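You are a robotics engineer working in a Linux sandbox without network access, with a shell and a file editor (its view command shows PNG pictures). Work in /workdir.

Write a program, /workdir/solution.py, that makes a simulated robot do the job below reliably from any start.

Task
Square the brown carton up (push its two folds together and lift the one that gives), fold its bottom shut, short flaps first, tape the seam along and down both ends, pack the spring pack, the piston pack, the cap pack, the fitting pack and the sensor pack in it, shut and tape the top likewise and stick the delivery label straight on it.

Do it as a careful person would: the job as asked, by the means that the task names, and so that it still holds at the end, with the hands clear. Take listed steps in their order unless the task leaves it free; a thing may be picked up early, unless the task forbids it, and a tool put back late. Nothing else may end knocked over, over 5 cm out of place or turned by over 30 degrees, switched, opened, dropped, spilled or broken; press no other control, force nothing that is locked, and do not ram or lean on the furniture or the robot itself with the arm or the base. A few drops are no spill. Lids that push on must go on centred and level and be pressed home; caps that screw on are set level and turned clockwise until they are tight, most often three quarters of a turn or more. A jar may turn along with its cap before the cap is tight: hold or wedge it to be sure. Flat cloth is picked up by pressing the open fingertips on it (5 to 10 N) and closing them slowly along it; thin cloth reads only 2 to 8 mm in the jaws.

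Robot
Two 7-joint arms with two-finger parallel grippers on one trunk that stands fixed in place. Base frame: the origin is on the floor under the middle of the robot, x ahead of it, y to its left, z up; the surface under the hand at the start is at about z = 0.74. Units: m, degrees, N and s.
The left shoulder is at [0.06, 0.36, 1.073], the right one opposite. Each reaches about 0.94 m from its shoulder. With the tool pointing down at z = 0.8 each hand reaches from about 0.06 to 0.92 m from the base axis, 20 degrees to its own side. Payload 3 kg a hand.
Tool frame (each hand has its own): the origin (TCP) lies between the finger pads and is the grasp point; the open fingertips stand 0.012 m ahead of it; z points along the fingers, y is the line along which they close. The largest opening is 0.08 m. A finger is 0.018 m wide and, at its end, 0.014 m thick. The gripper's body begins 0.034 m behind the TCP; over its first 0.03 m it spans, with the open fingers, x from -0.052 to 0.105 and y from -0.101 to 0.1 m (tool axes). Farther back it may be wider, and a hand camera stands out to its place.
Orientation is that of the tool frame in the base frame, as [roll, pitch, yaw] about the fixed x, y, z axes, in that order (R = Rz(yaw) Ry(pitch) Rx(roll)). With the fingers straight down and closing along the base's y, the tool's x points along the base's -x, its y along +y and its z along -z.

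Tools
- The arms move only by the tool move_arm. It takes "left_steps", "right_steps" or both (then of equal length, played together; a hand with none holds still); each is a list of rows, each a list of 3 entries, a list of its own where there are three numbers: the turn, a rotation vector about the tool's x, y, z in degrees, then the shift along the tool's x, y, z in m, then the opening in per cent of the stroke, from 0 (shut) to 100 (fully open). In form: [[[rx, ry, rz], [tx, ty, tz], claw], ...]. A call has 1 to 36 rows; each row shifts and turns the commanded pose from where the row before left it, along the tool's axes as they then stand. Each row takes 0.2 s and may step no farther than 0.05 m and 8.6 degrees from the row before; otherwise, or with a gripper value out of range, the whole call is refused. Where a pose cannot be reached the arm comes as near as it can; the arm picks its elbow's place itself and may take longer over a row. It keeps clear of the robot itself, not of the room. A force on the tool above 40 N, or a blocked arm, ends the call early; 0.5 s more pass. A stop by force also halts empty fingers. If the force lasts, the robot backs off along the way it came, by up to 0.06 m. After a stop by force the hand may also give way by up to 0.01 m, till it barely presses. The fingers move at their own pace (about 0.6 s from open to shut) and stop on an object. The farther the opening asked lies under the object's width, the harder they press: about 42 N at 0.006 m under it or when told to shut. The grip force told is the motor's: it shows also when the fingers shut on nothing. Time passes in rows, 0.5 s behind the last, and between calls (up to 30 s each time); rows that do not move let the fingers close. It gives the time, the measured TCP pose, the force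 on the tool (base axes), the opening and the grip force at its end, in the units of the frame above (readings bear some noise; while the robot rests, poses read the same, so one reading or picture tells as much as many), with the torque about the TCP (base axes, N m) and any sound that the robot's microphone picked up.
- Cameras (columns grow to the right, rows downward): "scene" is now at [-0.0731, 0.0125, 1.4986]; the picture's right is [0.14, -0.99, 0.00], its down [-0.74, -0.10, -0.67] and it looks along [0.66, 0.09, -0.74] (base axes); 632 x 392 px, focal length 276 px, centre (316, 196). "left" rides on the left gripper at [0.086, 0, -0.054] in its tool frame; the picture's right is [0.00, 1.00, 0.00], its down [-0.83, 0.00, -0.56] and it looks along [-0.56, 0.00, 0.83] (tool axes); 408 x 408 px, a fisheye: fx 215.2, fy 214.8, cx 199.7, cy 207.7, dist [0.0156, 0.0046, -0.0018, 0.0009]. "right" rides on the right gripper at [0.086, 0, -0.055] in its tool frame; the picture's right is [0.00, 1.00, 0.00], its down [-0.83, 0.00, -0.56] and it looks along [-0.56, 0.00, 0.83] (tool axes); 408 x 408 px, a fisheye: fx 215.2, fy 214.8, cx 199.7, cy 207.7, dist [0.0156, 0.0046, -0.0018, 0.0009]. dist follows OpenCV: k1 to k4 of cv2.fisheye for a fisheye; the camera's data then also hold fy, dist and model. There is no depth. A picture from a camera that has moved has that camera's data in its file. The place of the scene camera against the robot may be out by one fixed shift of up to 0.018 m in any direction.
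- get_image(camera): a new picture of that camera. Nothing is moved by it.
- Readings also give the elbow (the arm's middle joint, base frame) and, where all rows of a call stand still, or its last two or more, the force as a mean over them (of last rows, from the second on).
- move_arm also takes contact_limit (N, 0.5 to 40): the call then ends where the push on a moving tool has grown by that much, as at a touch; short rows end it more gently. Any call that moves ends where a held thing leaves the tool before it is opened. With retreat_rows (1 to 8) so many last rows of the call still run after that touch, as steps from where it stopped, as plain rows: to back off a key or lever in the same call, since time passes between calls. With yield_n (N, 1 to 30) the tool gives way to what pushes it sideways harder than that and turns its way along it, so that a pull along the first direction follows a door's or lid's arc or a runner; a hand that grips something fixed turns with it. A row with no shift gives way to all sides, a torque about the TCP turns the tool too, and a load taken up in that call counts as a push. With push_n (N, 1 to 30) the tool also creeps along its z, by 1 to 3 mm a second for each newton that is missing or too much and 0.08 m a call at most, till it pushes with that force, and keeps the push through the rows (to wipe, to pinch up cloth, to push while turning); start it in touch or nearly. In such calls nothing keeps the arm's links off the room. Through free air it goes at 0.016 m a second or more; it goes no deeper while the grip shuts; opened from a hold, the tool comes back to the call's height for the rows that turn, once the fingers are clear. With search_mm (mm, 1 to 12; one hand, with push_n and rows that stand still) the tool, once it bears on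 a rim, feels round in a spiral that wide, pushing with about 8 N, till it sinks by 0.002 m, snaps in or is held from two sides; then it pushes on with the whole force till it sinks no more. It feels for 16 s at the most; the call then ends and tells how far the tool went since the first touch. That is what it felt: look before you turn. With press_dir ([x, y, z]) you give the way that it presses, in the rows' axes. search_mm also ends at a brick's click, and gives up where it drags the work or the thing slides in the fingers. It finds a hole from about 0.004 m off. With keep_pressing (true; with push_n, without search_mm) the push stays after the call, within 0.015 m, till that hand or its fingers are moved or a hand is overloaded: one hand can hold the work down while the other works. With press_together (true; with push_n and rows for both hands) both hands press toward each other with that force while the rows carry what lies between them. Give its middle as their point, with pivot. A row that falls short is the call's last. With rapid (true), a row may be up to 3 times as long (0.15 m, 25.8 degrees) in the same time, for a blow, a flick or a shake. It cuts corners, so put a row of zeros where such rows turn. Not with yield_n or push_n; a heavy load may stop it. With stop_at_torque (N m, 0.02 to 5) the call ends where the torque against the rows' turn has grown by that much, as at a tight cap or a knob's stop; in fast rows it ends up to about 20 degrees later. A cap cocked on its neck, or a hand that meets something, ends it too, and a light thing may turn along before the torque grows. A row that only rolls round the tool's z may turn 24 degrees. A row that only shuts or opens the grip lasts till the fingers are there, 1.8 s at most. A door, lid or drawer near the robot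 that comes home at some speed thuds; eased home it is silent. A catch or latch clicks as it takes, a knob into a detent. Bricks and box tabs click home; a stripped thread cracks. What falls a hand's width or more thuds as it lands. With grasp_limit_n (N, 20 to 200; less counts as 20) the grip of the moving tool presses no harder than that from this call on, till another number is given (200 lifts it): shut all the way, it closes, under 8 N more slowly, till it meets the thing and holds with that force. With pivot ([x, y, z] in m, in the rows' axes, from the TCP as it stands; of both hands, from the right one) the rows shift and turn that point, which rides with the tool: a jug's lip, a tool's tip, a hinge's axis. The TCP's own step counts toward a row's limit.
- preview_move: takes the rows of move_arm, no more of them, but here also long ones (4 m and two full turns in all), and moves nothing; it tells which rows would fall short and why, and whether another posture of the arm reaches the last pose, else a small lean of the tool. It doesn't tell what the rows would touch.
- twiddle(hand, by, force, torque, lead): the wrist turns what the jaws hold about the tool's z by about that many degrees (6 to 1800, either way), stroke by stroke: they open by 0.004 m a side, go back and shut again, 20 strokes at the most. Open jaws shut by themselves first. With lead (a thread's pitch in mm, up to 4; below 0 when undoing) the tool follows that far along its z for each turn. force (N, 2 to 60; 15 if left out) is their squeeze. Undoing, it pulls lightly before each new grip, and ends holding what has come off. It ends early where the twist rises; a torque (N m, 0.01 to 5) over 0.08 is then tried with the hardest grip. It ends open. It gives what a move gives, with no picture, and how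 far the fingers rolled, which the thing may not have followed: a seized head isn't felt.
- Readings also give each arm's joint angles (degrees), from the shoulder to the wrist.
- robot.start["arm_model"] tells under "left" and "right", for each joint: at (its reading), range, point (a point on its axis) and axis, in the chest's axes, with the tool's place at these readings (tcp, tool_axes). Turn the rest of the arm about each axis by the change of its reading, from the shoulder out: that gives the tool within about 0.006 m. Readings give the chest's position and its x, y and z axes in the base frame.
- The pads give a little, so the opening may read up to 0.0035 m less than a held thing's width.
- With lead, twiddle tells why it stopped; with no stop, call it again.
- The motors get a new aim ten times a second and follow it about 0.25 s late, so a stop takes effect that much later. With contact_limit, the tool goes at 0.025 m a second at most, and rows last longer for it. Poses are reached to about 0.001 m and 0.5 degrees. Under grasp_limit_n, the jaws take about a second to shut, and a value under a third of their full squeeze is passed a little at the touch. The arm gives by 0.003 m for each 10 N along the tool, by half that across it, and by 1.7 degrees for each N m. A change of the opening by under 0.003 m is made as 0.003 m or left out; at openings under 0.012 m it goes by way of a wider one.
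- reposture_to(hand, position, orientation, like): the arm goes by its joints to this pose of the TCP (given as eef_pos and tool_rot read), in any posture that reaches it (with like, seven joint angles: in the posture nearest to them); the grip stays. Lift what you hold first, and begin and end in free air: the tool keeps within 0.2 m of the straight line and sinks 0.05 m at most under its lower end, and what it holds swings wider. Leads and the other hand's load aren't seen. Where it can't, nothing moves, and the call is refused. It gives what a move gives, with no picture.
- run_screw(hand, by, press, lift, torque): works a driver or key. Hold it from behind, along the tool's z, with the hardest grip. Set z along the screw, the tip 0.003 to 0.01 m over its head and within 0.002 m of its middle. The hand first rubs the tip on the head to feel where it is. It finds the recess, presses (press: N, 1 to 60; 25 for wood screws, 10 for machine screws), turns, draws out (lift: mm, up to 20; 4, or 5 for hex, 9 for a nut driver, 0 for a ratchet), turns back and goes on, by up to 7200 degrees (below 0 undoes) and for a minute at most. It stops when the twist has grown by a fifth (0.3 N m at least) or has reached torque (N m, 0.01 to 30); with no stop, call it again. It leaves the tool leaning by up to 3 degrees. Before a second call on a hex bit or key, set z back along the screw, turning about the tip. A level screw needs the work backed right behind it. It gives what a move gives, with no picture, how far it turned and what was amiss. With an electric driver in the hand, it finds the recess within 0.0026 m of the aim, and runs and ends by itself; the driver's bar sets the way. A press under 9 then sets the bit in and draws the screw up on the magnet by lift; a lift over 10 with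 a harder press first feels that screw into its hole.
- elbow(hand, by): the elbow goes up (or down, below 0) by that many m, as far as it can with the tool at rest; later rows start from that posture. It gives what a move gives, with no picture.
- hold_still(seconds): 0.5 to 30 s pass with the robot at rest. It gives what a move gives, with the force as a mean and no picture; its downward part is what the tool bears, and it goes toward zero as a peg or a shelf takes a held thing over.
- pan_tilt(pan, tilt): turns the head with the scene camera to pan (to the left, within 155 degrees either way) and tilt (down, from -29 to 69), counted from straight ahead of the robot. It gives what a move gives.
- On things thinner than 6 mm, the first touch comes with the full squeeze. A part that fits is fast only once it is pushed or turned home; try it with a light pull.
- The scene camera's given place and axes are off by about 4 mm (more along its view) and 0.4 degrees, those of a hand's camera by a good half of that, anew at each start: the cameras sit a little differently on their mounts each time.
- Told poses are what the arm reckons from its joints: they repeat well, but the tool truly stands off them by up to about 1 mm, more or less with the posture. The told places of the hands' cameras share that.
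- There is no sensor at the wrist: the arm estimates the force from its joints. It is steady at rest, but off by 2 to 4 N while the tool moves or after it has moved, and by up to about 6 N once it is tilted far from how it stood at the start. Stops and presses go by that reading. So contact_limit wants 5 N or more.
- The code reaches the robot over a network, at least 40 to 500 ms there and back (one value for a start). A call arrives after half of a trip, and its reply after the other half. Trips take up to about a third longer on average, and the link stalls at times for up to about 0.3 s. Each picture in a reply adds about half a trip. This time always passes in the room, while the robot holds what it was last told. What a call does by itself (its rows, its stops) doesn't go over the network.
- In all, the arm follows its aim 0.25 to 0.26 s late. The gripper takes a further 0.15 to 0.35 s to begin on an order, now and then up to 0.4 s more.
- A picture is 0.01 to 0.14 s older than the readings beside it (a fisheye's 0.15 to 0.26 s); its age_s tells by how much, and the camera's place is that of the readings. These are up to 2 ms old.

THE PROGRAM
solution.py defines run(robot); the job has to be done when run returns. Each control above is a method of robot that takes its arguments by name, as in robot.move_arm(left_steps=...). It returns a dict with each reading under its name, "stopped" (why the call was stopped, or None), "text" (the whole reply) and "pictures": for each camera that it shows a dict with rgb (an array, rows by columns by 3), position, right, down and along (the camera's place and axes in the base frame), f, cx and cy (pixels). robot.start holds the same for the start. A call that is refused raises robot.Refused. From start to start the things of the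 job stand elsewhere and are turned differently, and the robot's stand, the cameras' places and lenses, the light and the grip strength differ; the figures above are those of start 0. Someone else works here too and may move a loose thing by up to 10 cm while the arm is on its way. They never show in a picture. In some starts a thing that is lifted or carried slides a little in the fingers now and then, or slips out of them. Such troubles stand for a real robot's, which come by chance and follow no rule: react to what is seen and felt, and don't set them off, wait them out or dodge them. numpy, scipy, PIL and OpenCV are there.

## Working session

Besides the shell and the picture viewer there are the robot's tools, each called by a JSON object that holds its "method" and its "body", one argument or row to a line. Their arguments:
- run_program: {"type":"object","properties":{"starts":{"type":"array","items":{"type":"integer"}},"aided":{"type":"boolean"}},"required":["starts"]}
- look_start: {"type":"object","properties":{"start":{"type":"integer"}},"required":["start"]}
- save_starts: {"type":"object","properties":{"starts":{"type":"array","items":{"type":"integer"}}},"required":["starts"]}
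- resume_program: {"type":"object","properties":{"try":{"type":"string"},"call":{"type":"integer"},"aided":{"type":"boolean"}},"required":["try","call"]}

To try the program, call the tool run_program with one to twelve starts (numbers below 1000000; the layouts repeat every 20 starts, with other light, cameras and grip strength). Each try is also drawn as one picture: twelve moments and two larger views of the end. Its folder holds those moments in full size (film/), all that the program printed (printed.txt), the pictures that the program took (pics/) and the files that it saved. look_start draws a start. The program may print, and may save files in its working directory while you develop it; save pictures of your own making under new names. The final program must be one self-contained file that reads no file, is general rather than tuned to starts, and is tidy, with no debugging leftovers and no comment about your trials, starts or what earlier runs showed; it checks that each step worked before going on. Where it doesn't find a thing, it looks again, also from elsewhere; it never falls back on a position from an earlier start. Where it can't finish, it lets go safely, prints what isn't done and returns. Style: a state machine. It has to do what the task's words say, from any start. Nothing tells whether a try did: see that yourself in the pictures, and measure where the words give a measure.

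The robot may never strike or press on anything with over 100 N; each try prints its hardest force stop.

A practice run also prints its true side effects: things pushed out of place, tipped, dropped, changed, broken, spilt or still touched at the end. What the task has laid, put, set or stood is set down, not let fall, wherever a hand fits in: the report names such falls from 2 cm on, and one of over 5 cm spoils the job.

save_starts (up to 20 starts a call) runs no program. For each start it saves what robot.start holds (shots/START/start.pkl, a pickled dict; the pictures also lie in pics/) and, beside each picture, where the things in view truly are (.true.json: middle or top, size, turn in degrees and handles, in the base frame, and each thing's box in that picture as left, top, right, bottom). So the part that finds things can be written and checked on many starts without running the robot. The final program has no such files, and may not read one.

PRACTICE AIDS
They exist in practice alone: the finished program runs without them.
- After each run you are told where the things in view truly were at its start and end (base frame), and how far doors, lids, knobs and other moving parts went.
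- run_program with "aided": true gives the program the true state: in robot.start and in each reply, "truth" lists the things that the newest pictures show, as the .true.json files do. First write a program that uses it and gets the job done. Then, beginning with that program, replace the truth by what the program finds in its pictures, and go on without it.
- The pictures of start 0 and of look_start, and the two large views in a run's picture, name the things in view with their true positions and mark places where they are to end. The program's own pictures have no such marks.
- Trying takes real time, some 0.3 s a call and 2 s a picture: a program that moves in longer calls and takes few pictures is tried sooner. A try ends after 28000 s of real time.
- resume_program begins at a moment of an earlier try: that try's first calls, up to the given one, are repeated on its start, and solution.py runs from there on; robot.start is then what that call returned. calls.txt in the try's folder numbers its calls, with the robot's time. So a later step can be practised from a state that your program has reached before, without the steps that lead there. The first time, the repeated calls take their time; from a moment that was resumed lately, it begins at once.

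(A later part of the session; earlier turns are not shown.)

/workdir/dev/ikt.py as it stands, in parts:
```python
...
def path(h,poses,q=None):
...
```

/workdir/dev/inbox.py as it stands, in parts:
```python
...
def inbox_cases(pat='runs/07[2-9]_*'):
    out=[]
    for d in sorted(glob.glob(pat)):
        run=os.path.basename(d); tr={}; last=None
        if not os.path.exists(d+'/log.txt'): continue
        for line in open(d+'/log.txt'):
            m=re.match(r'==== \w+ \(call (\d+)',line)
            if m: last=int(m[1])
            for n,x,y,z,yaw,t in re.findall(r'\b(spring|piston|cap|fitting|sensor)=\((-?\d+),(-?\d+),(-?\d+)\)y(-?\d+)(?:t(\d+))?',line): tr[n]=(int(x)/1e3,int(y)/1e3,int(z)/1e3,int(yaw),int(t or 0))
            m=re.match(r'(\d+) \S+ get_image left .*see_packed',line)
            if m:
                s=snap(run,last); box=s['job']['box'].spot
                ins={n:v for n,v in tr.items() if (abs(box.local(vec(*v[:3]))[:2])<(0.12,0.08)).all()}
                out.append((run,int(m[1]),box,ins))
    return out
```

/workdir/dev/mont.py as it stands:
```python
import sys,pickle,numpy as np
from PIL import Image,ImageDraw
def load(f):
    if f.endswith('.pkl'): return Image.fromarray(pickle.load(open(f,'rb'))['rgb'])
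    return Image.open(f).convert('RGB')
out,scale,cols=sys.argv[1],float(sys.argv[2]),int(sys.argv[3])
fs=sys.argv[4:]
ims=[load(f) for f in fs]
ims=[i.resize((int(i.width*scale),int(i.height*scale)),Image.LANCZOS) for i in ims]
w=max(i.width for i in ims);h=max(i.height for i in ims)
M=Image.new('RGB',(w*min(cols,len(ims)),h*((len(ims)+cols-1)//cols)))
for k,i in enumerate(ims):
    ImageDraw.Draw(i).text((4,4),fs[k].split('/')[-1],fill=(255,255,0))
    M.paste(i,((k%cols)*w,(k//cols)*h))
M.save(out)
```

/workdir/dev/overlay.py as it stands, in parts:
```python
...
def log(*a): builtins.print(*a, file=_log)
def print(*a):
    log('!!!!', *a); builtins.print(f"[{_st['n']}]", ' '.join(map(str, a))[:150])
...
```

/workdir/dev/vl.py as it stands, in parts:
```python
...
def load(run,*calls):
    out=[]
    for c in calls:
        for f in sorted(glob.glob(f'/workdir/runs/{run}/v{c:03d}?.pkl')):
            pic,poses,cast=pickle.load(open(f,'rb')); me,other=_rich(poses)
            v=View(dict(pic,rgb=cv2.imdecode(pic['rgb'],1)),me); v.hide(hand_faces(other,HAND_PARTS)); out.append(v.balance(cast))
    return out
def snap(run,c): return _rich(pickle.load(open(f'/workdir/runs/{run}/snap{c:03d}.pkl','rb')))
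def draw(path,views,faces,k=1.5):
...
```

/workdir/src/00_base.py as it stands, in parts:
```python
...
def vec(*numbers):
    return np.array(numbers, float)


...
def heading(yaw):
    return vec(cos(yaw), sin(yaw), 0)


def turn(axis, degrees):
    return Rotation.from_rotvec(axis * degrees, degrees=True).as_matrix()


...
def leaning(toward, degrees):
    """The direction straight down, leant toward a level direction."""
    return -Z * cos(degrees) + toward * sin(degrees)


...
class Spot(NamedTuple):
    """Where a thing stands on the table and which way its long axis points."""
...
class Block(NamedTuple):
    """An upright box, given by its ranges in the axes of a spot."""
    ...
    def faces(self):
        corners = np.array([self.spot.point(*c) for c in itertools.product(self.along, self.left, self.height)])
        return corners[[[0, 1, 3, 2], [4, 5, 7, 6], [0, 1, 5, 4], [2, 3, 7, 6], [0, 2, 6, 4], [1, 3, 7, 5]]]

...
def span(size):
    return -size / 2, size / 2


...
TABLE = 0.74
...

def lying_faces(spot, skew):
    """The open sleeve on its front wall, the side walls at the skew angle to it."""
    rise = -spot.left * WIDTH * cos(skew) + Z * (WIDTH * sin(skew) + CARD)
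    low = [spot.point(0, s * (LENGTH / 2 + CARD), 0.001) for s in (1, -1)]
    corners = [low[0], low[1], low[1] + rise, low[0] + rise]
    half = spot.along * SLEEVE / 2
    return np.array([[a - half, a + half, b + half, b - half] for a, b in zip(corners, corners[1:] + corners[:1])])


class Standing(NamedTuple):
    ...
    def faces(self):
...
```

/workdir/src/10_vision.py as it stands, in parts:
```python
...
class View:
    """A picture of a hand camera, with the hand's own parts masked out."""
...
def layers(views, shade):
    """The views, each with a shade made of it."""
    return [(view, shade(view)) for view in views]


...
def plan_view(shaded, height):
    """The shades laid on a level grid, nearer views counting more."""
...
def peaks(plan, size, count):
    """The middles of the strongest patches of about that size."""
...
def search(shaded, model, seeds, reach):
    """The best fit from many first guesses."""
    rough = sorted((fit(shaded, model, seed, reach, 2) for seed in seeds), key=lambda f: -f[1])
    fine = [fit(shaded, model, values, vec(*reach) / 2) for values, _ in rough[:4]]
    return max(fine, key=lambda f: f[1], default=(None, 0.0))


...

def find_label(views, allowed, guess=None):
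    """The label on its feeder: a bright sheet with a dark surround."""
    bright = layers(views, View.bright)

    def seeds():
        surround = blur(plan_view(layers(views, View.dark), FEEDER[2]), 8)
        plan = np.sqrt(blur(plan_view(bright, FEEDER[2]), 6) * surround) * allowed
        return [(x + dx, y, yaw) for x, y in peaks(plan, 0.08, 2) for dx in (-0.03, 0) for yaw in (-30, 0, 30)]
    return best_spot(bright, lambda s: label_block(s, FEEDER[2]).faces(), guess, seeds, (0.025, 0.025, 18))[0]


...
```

```bash
cd /workdir && ls runs/088_start225/f1[5-9]* ; python3 dev/mont.py /tmp/m.jpg 0.8 1 runs/088_start225/f172_carton.jpg runs/088_start225/f192_carton.jpg; python3 dev/mont.py /tmp/m2.jpg 0.6 3 runs/088_start224/f467_trouble.jpg runs/088_start224/f484_trouble.jpg runs/088_start224/f4{77,83}_gun.jpg runs/088_start224/f148_trouble.jpg runs/088_start224/f172_trouble.jpg
```

```text
runs/088_start225/f152_carton.jpg
runs/088_start225/f162_carton.jpg
runs/088_start225/f172_carton.jpg
runs/088_start225/f183_trouble.jpg
runs/088_start225/f192_carton.jpg
runs/088_start225/f197_carton.jpg
```

View /tmp/m.jpg

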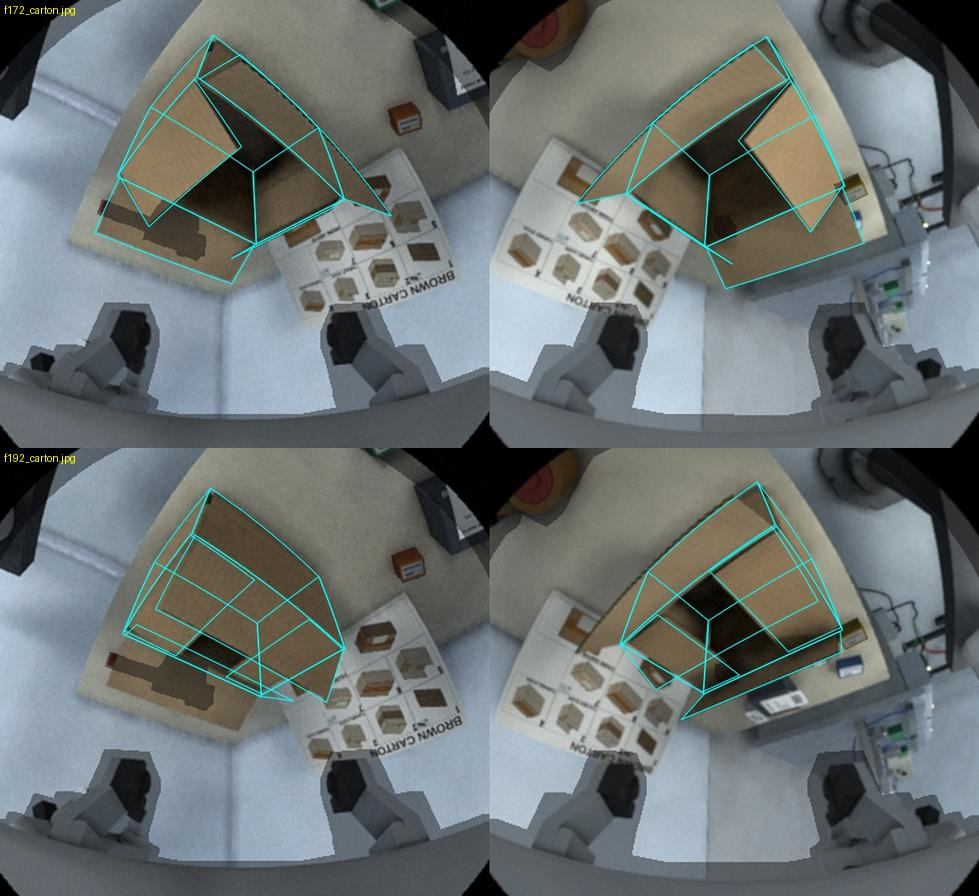

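View /tmp/m2.jpg

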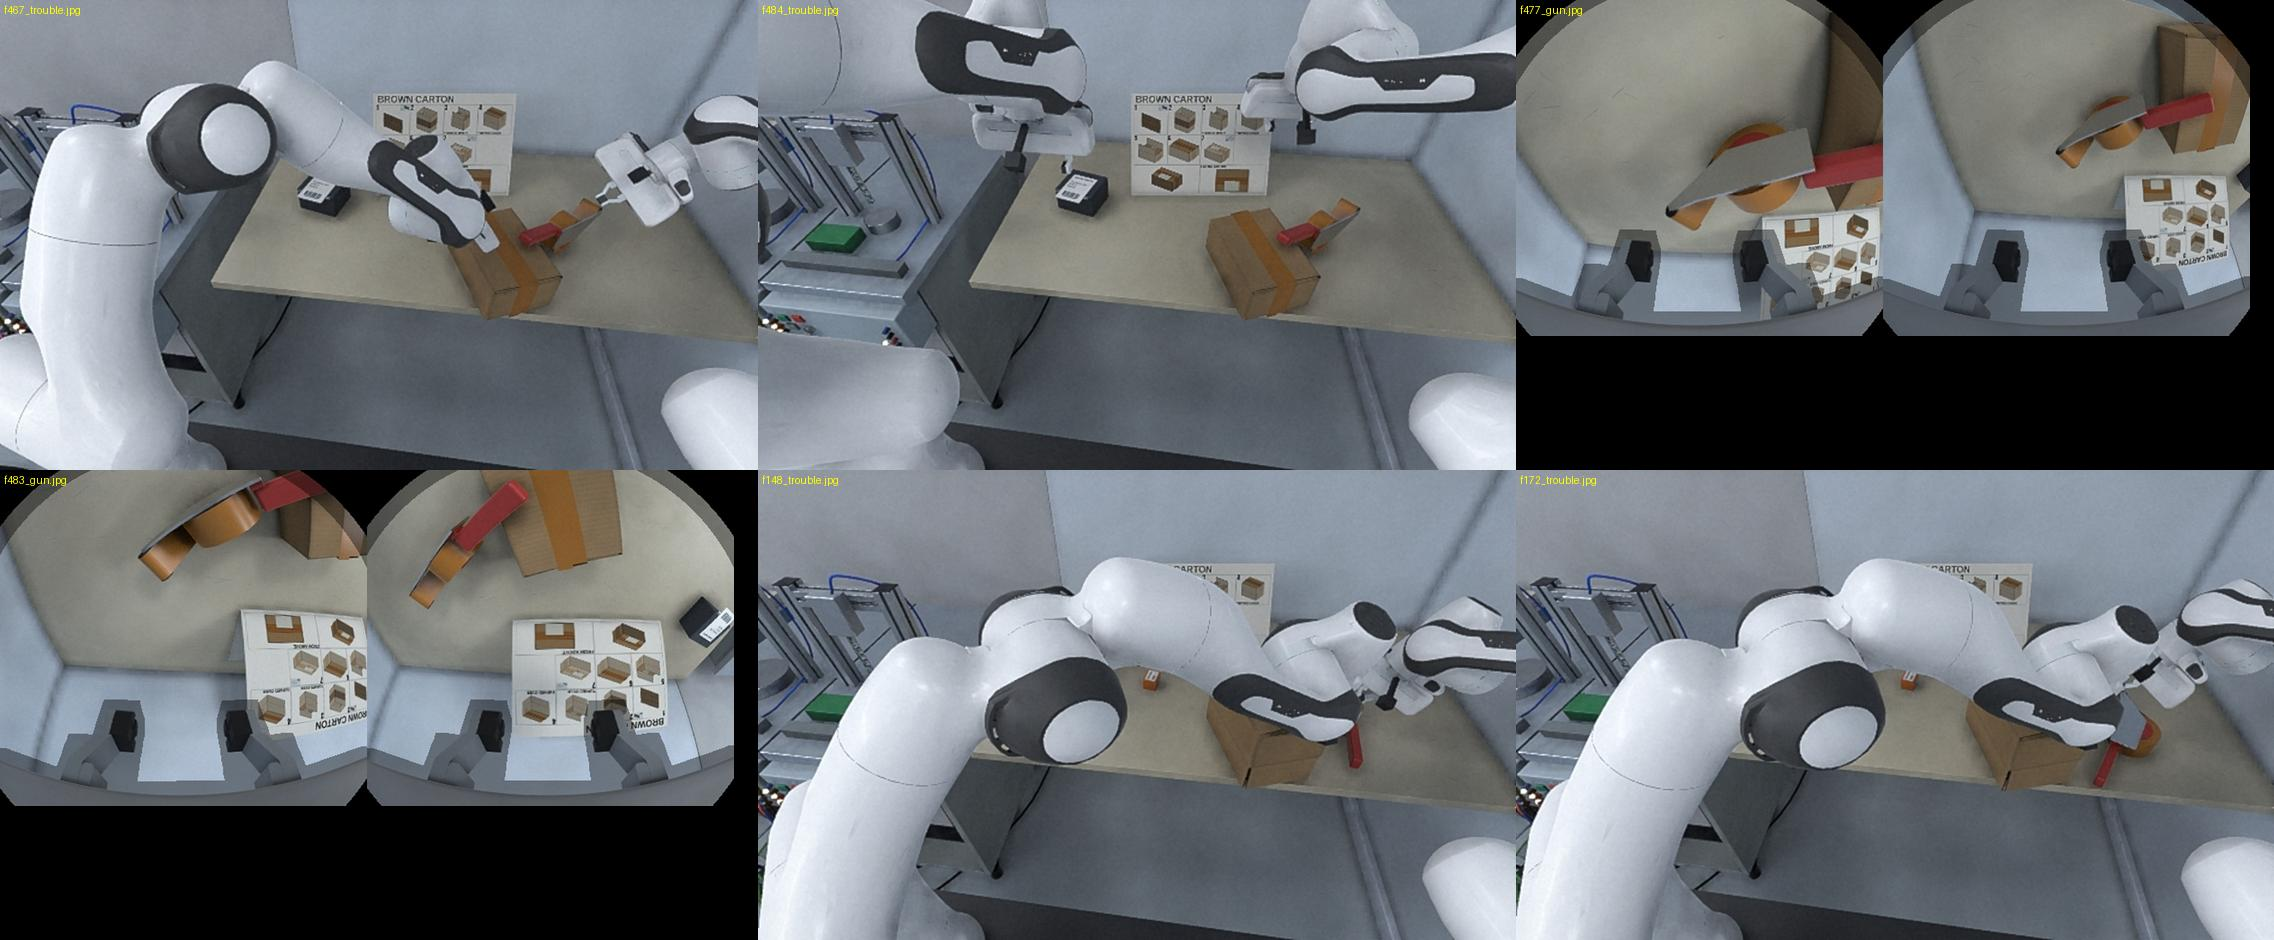

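```bash
cd /workdir && grep -H "left the tool" runs/0[6-8]*/log.txt | grep "right hand" | grep -v "!!!!" | sed -E 's/runs\///; s/\/log.txt//; s/miss.*STOP/STOP/; s/the held thing left the tool//' | cut -c1-200; echo; python3 - <<'E'
import glob,re
for f in sorted(glob.glob('runs/08[138]_*/log.txt')):
    L=open(f).read().split('\n')
    for i,l in enumerate(L):
        if l.startswith('==== shut'):
            seg=[x for x in L[i+1:i+16] if re.match(r'\d+ ',x) and ' L(' in x and ' R(' not in x.split(' C')[0] and 'travel' not in x]
            pre=[x for x in L[i+1:i+4] if 'travel' not in x and ' L(' in x][0]
            g=lambda x:(re.search(r' L\([\d,-]+\)(F\([\d,-]+\))?( miss\d+)?',x).groups(''))
            print(f[5:17],g(pre),g(seg[1]) if len(seg)>1 else None, re.findall(r'C_back_[BT]=\d+',seg[1]) if len(seg)>1 else '')
E
```

```text
063_start13:135 283s  :2111 R(635,-479,1061) STOP stopped in row 8 (right hand): ; the commanded pose is now the measured one red_tape_gun=(633,-441,769)y-12t1
069_start31:187 427s  take_gun:1833 R(608,-649,960)F(-1,3,-1) STOP stopped in row 5 (right hand): ; the commanded pose is now the measured one red_tape_gun=(632,-646,769)y1
069_start31:206 463s  :1834 R(665,-418,1129)F(4,-3,1) STOP stopped in row 16 (right hand): ; the commanded pose is now the measured one {'heard': 'thud'} red_tape_gun=(798,-362,772)y-111t179
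072_start43:188 416s  return_gun>skim:1977 R(708,-534,812) STOP stopped in row 17 (right hand): ; the commanded pose is now the measured one red_tape_gun=(749,-473,769)y-11
072_start43:424 901s  skim:1963 R(706,-438,950) STOP stopped in row 13 (right hand): ; the commanded pose is now the measured one C_back_T=86 C_front_T=85 red_tape_gun=(735,-407,769)y-34
075_start68:240 444s  skim:2000 R(665,-499,902) STOP stopped in row 10 (right hand): ; the commanded pose is now the measured one C_front_B=86 C_back_B=86 red_tape_gun=(657,-538,786)y-27t90
078_start67:172 357s  skim:2096 R(530,-511,843) STOP stopped in row 5 (right hand): ; the commanded pose is now the measured one C_front_B=86 C_back_B=86 red_tape_gun=(562,-517,769)y3
081_start82:184 445s  skim:2135 R(628,-501,860) STOP stopped in row 6 (right hand): ; the commanded pose is now the measured one C_front_B=85 C_back_B=86 red_tape_gun=(650,-481,769)y-24
081_start86:400 1012s  skim:2135 R(665,-537,890) STOP stopped in row 9 (right hand): ; the commanded pose is now the measured one C_back_T=86 C_front_T=85 red_tape_gun=(657,-573,786)y-17t90
083_start211:175 396s  skim:2166 R(622,-596,838) STOP stopped in row 5 (right hand): ; the commanded pose is now the measured one C_front_B=86 C_back_B=86 red_tape_gun=(663,-617,769)y9
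088_start212:390 948s  skim:2226 R(550,-465,865) STOP stopped in row 6 (right hand): ; the commanded pose is now the measured one C_front_T=86 C_back_T=87 red_tape_gun=(574,-464,769)y-9
088_start224:147 325s  skim:2226 R(664,-426,874) STOP stopped in row 7 (right hand): ; the commanded pose is now the measured one C_front_B=84 C_back_B=86 red_tape_gun=(697,-431,769)y-9
088_start224:171 376s  skim:2226 R(662,-414,915) STOP stopped in row 10 (right hand): ; the commanded pose is now the measured one C_front_B=86 C_back_B=86 red_tape_gun=(620,-469,767)y-29t176
088_start224:466 1069s  return_gun>skim:2247 R(672,-402,950) STOP stopped in row 6 (right hand): ; the commanded pose is now the measured one red_tape_gun=(700,-343,813)y-47t90

081_start103 ('', '') ('F(-1,4,10)', ' miss4') ['C_back_B=80']
081_start103 ('', '') ('F(2,5,10)', ' miss4') ['C_back_T=80']
081_start108 ('F(-4,0,-0)', '') ('F(-4,2,7)', ' miss4') ['C_back_B=81']
081_start108 ('F(-4,1,0)', '') ('F(-3,3,6)', ' miss4') ['C_back_T=81']
081_start121 ('', '') ('F(0,1,7)', ' miss5') ['C_back_B=80']
081_start121 ('', '') ('F(0,3,7)', ' miss5') ['C_back_T=80']
081_start82/ ('', '') ('F(-1,1,12)', ' miss5') ['C_back_B=79']
081_start82/ ('', '') ('F(2,4,11)', ' miss3') ['C_back_T=82']
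081_start85/ ('', '') ('F(0,-0,10)', ' miss4') ['C_back_B=80']
081_start85/ ('', '') ('F(2,3,8)', ' miss4') ['C_back_T=81']
081_start86/ ('F(-2,3,1)', '') ('F(-2,6,9)', ' miss4') ['C_back_B=82']
081_start86/ ('', '') ('F(-1,5,10)', ' miss5') ['C_back_T=82']
081_start87/ ('', '') ('F(-1,3,9)', ' miss4') ['C_back_B=81']
081_start87/ ('', '') ('F(-2,5,10)', ' miss4') ['C_back_T=82']
081_start92/ ('', '') ('F(-4,3,8)', ' miss4') ['C_back_B=82']
081_start92/ ('', '') ('F(-1,5,7)', ' miss3') ['C_back_T=82']
081_start94/ ('', '') ('F(-0,-1,6)', ' miss4') ['C_back_B=81']
081_start94/ ('F(1,-2,-3)', '') ('F(2,1,5)', ' miss4') ['C_back_T=80']
081_start96/ ('', '') ('F(-1,1,6)', ' miss4') ['C_back_B=82']
081_start96/ ('', '') ('F(-1,4,6)', ' miss4') ['C_back_T=81']
081_start98/ ('F(3,1,-2)', '') ('F(-2,1,9)', ' miss5') ['C_back_B=80']
081_start98/ ('', '') ('F(2,3,8)', ' miss4') ['C_back_T=81']
081_start99/ ('F(2,3,-2)', '') ('F(-1,3,8)', ' miss4') ['C_back_B=82']
081_start99/ ('', '') ('F(3,4,7)', ' miss5') ['C_back_T=80']
083_start202 ('', '') ('F(-3,3,8)', ' miss4') ['C_back_B=80']
083_start204 ('', '') ('F(1,0,8)', ' miss4') ['C_back_B=81']
083_start205 ('', '') ('F(0,5,8)', ' miss3') ['C_back_B=82']
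083_start211 ('', '') ('F(-0,-0,9)', ' miss4') ['C_back_B=81']
088_start212 ('', '') ('F(-2,2,7)', ' miss4') ['C_back_B=81']
088_start212 ('', '') ('F(-1,5,6)', ' miss4') ['C_back_T=81']
088_start213 ('', '') ('F(0,2,7)', ' miss5') ['C_back_B=80']
088_start213 ('', '') ('F(-1,4,6)', ' miss5') ['C_back_T=80']
088_start214 ('', '') ('F(-0,1,9)', ' miss4') ['C_back_B=81']
088_start214 ('', '') ('F(0,2,9)', ' miss4') ['C_back_T=80']
088_start215 ('', '') ('F(-1,0,6)', ' miss4') ['C_back_B=82']
088_start215 ('', '') ('F(0,2,7)', ' miss4') ['C_back_T=80']
088_start216 ('', '') ('F(-1,1,9)', ' miss3') ['C_back_B=82']
088_start216 ('', '') ('F(-1,2,9)', ' miss4') ['C_back_T=81']
088_start217 ('', '') ('F(-4,2,13)', ' miss4') ['C_back_B=80']
088_start217 ('', '') ('F(1,3,11)', ' miss4') ['C_back_T=80']
088_start218 ('', '') ('F(-1,-0,8)', ' miss4') ['C_back_B=81']
088_start218 ('', '') ('F(-1,4,7)', ' miss4') ['C_back_T=82']
088_start219 ('F(1,-4,-1)', '') ('F(1,-3,8)', ' miss4') ['C_back_B=82']
088_start219 ('F(1,-5,1)', '') ('F(3,-3,6)', ' miss4') ['C_back_T=82']
088_start222 ('', '') ('F(-2,0,8)', ' miss5') ['C_back_B=79']
088_start222 ('', '') ('F(2,1,7)', ' miss5') ['C_back_T=79']
088_start224 ('', '') ('F(3,1,10)', ' miss4') ['C_back_B=82']
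088_start224 ('', '') ('F(2,2,10)', ' miss4') ['C_back_T=80']
088_start225 ('F(0,5,-4)', '') ('F(-0,4,3)', ' miss4') ['C_back_B=82']
088_start231 ('F(-4,5,0)', '') ('F(-3,5,6)', ' miss5') ['C_back_B=80']
088_start231 ('F(-1,4,-3)', '') ('F(-1,5,7)', ' miss4') ['C_back_T=80']
```

```bash
cd /workdir && cat > /tmp/e.py <<'E'
import sys; sys.path.insert(0,'dev'); from ed import *
sub('base','''def lying_faces(spot, skew):''','''def handle_faces(x, y, yaw, height, pitch):
    """The handle of a gun that leans on something, about its middle; it slopes down toward the head."""
    bar = Block(Spot(0, 0, 0), span(0.131), span(0.026), span(0.026)).faces() - TABLE * Z
    return bar @ (turn(Z, yaw) @ turn(Y, pitch)).T + vec(x, y, TABLE + height)


def lying_faces(spot, skew):''')
sub('vision','''def find_label(views, allowed, guess=None):''','''def find_handle(views):
    """The middle of the handle of a gun that leans on something, and the way down it; or None."""
    red = layers(views, View.red)
    seeds = [(x, y, yaw, height, 30) for height in (0.06, 0.1, 0.14, 0.18)
             for x, y in peaks(plan_view(red, height), 0.05, 2) for yaw in range(0, 360, 30)]
    values, quality = search(red, handle_faces, seeds, (0.025, 0.025, 18, 0.025, 20))
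    if quality < 0.6:
        return None
    x, y, yaw, height, pitch = values
    return vec(x, y, TABLE + height), leaning(heading(yaw), 90 - pitch) * math.copysign(1, pitch)


def find_label(views, allowed, guess=None):''')
E
python3 /tmp/e.py; cat > /tmp/a.py <<'E'
exec(open('/workdir/dev/vl.py').read())
run='088_start224'
vs=load(run,474,477,480,483); t=time.time()
red = layers(vs, View.red)
seeds = [(x, y, yaw, height, 30) for height in (0.06, 0.1, 0.14, 0.18) for x, y in peaks(plan_view(red, height), 0.05, 2) for yaw in range(0, 360, 30)]
values, quality = search(red, handle_faces, seeds, (0.025, 0.025, 18, 0.025, 20))
print(len(seeds),values,quality,time.time()-t); print(find_handle(vs))
draw('/tmp/m.jpg',vs,[handle_faces(*values)],1.2)
d=snap(run,471); print(d['job']['box'], d['scene']['gun'])
E
python3 /tmp/a.py
```

```text
96 [  0.647  -0.282 -47.082   0.11   15.456] 0.7568494129480715 6.756294250488281
(array([ 0.647, -0.282,  0.85 ]), array([ 0.656, -0.706, -0.266]))
Standing(spot=Spot(x=np.float64(0.5993231478731366), y=np.float64(-0.19993294939577771), yaw=np.float64(20.685230897474582)), upright=True, skew=np.float64(92.46066664936423), left=np.float64(48.14868537002486), right=np.float64(46.57383605104967), near=np.float64(86.63369693838493), far=np.float64(88.71462549551909)) Spot(x=np.float64(0.6943392154829925), y=np.float64(-0.42891623859136013), yaw=np.float64(5.486508520997364))
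```

View /tmp/m.jpg

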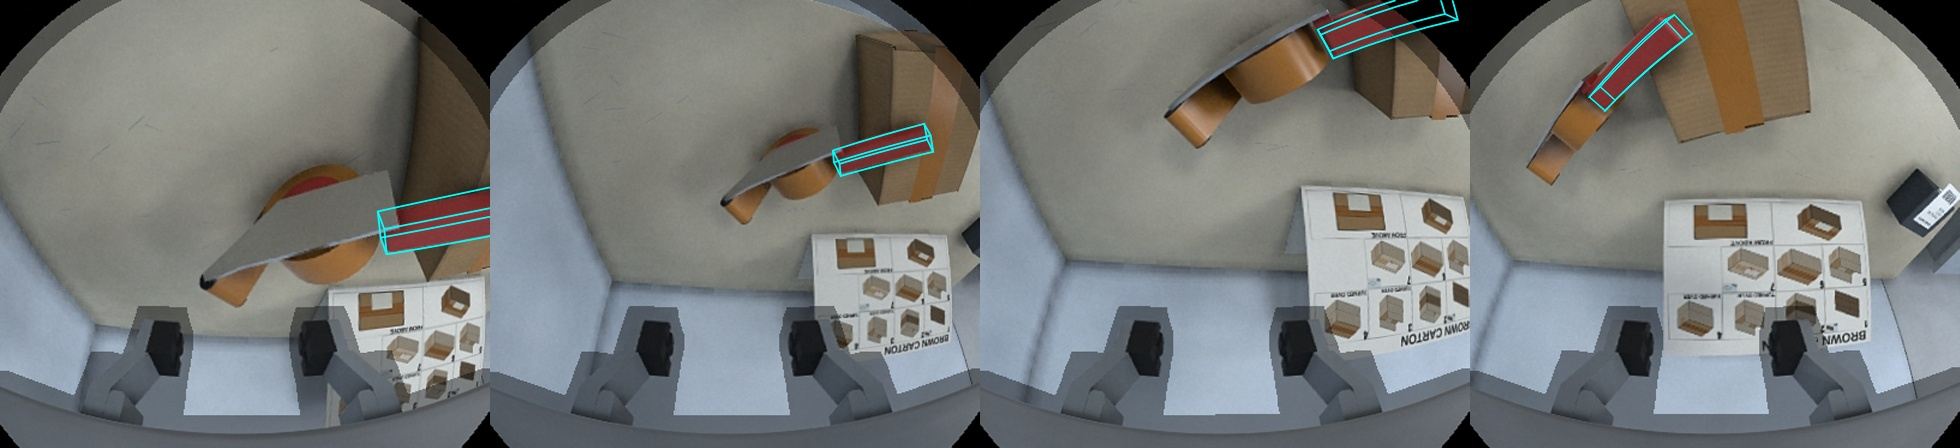

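```bash
cd /workdir && ls && wc -l src/*
```

```text
build
dev
last
lg
pics
runs
shots
solution.py
src
src_081
st
start0
v
   350 src/00_base.py
   464 src/10_vision.py
   238 src/20_poses.py
   183 src/30_arms.py
   428 src/40_scene.py
   829 src/50_job.py
  2492 total
```

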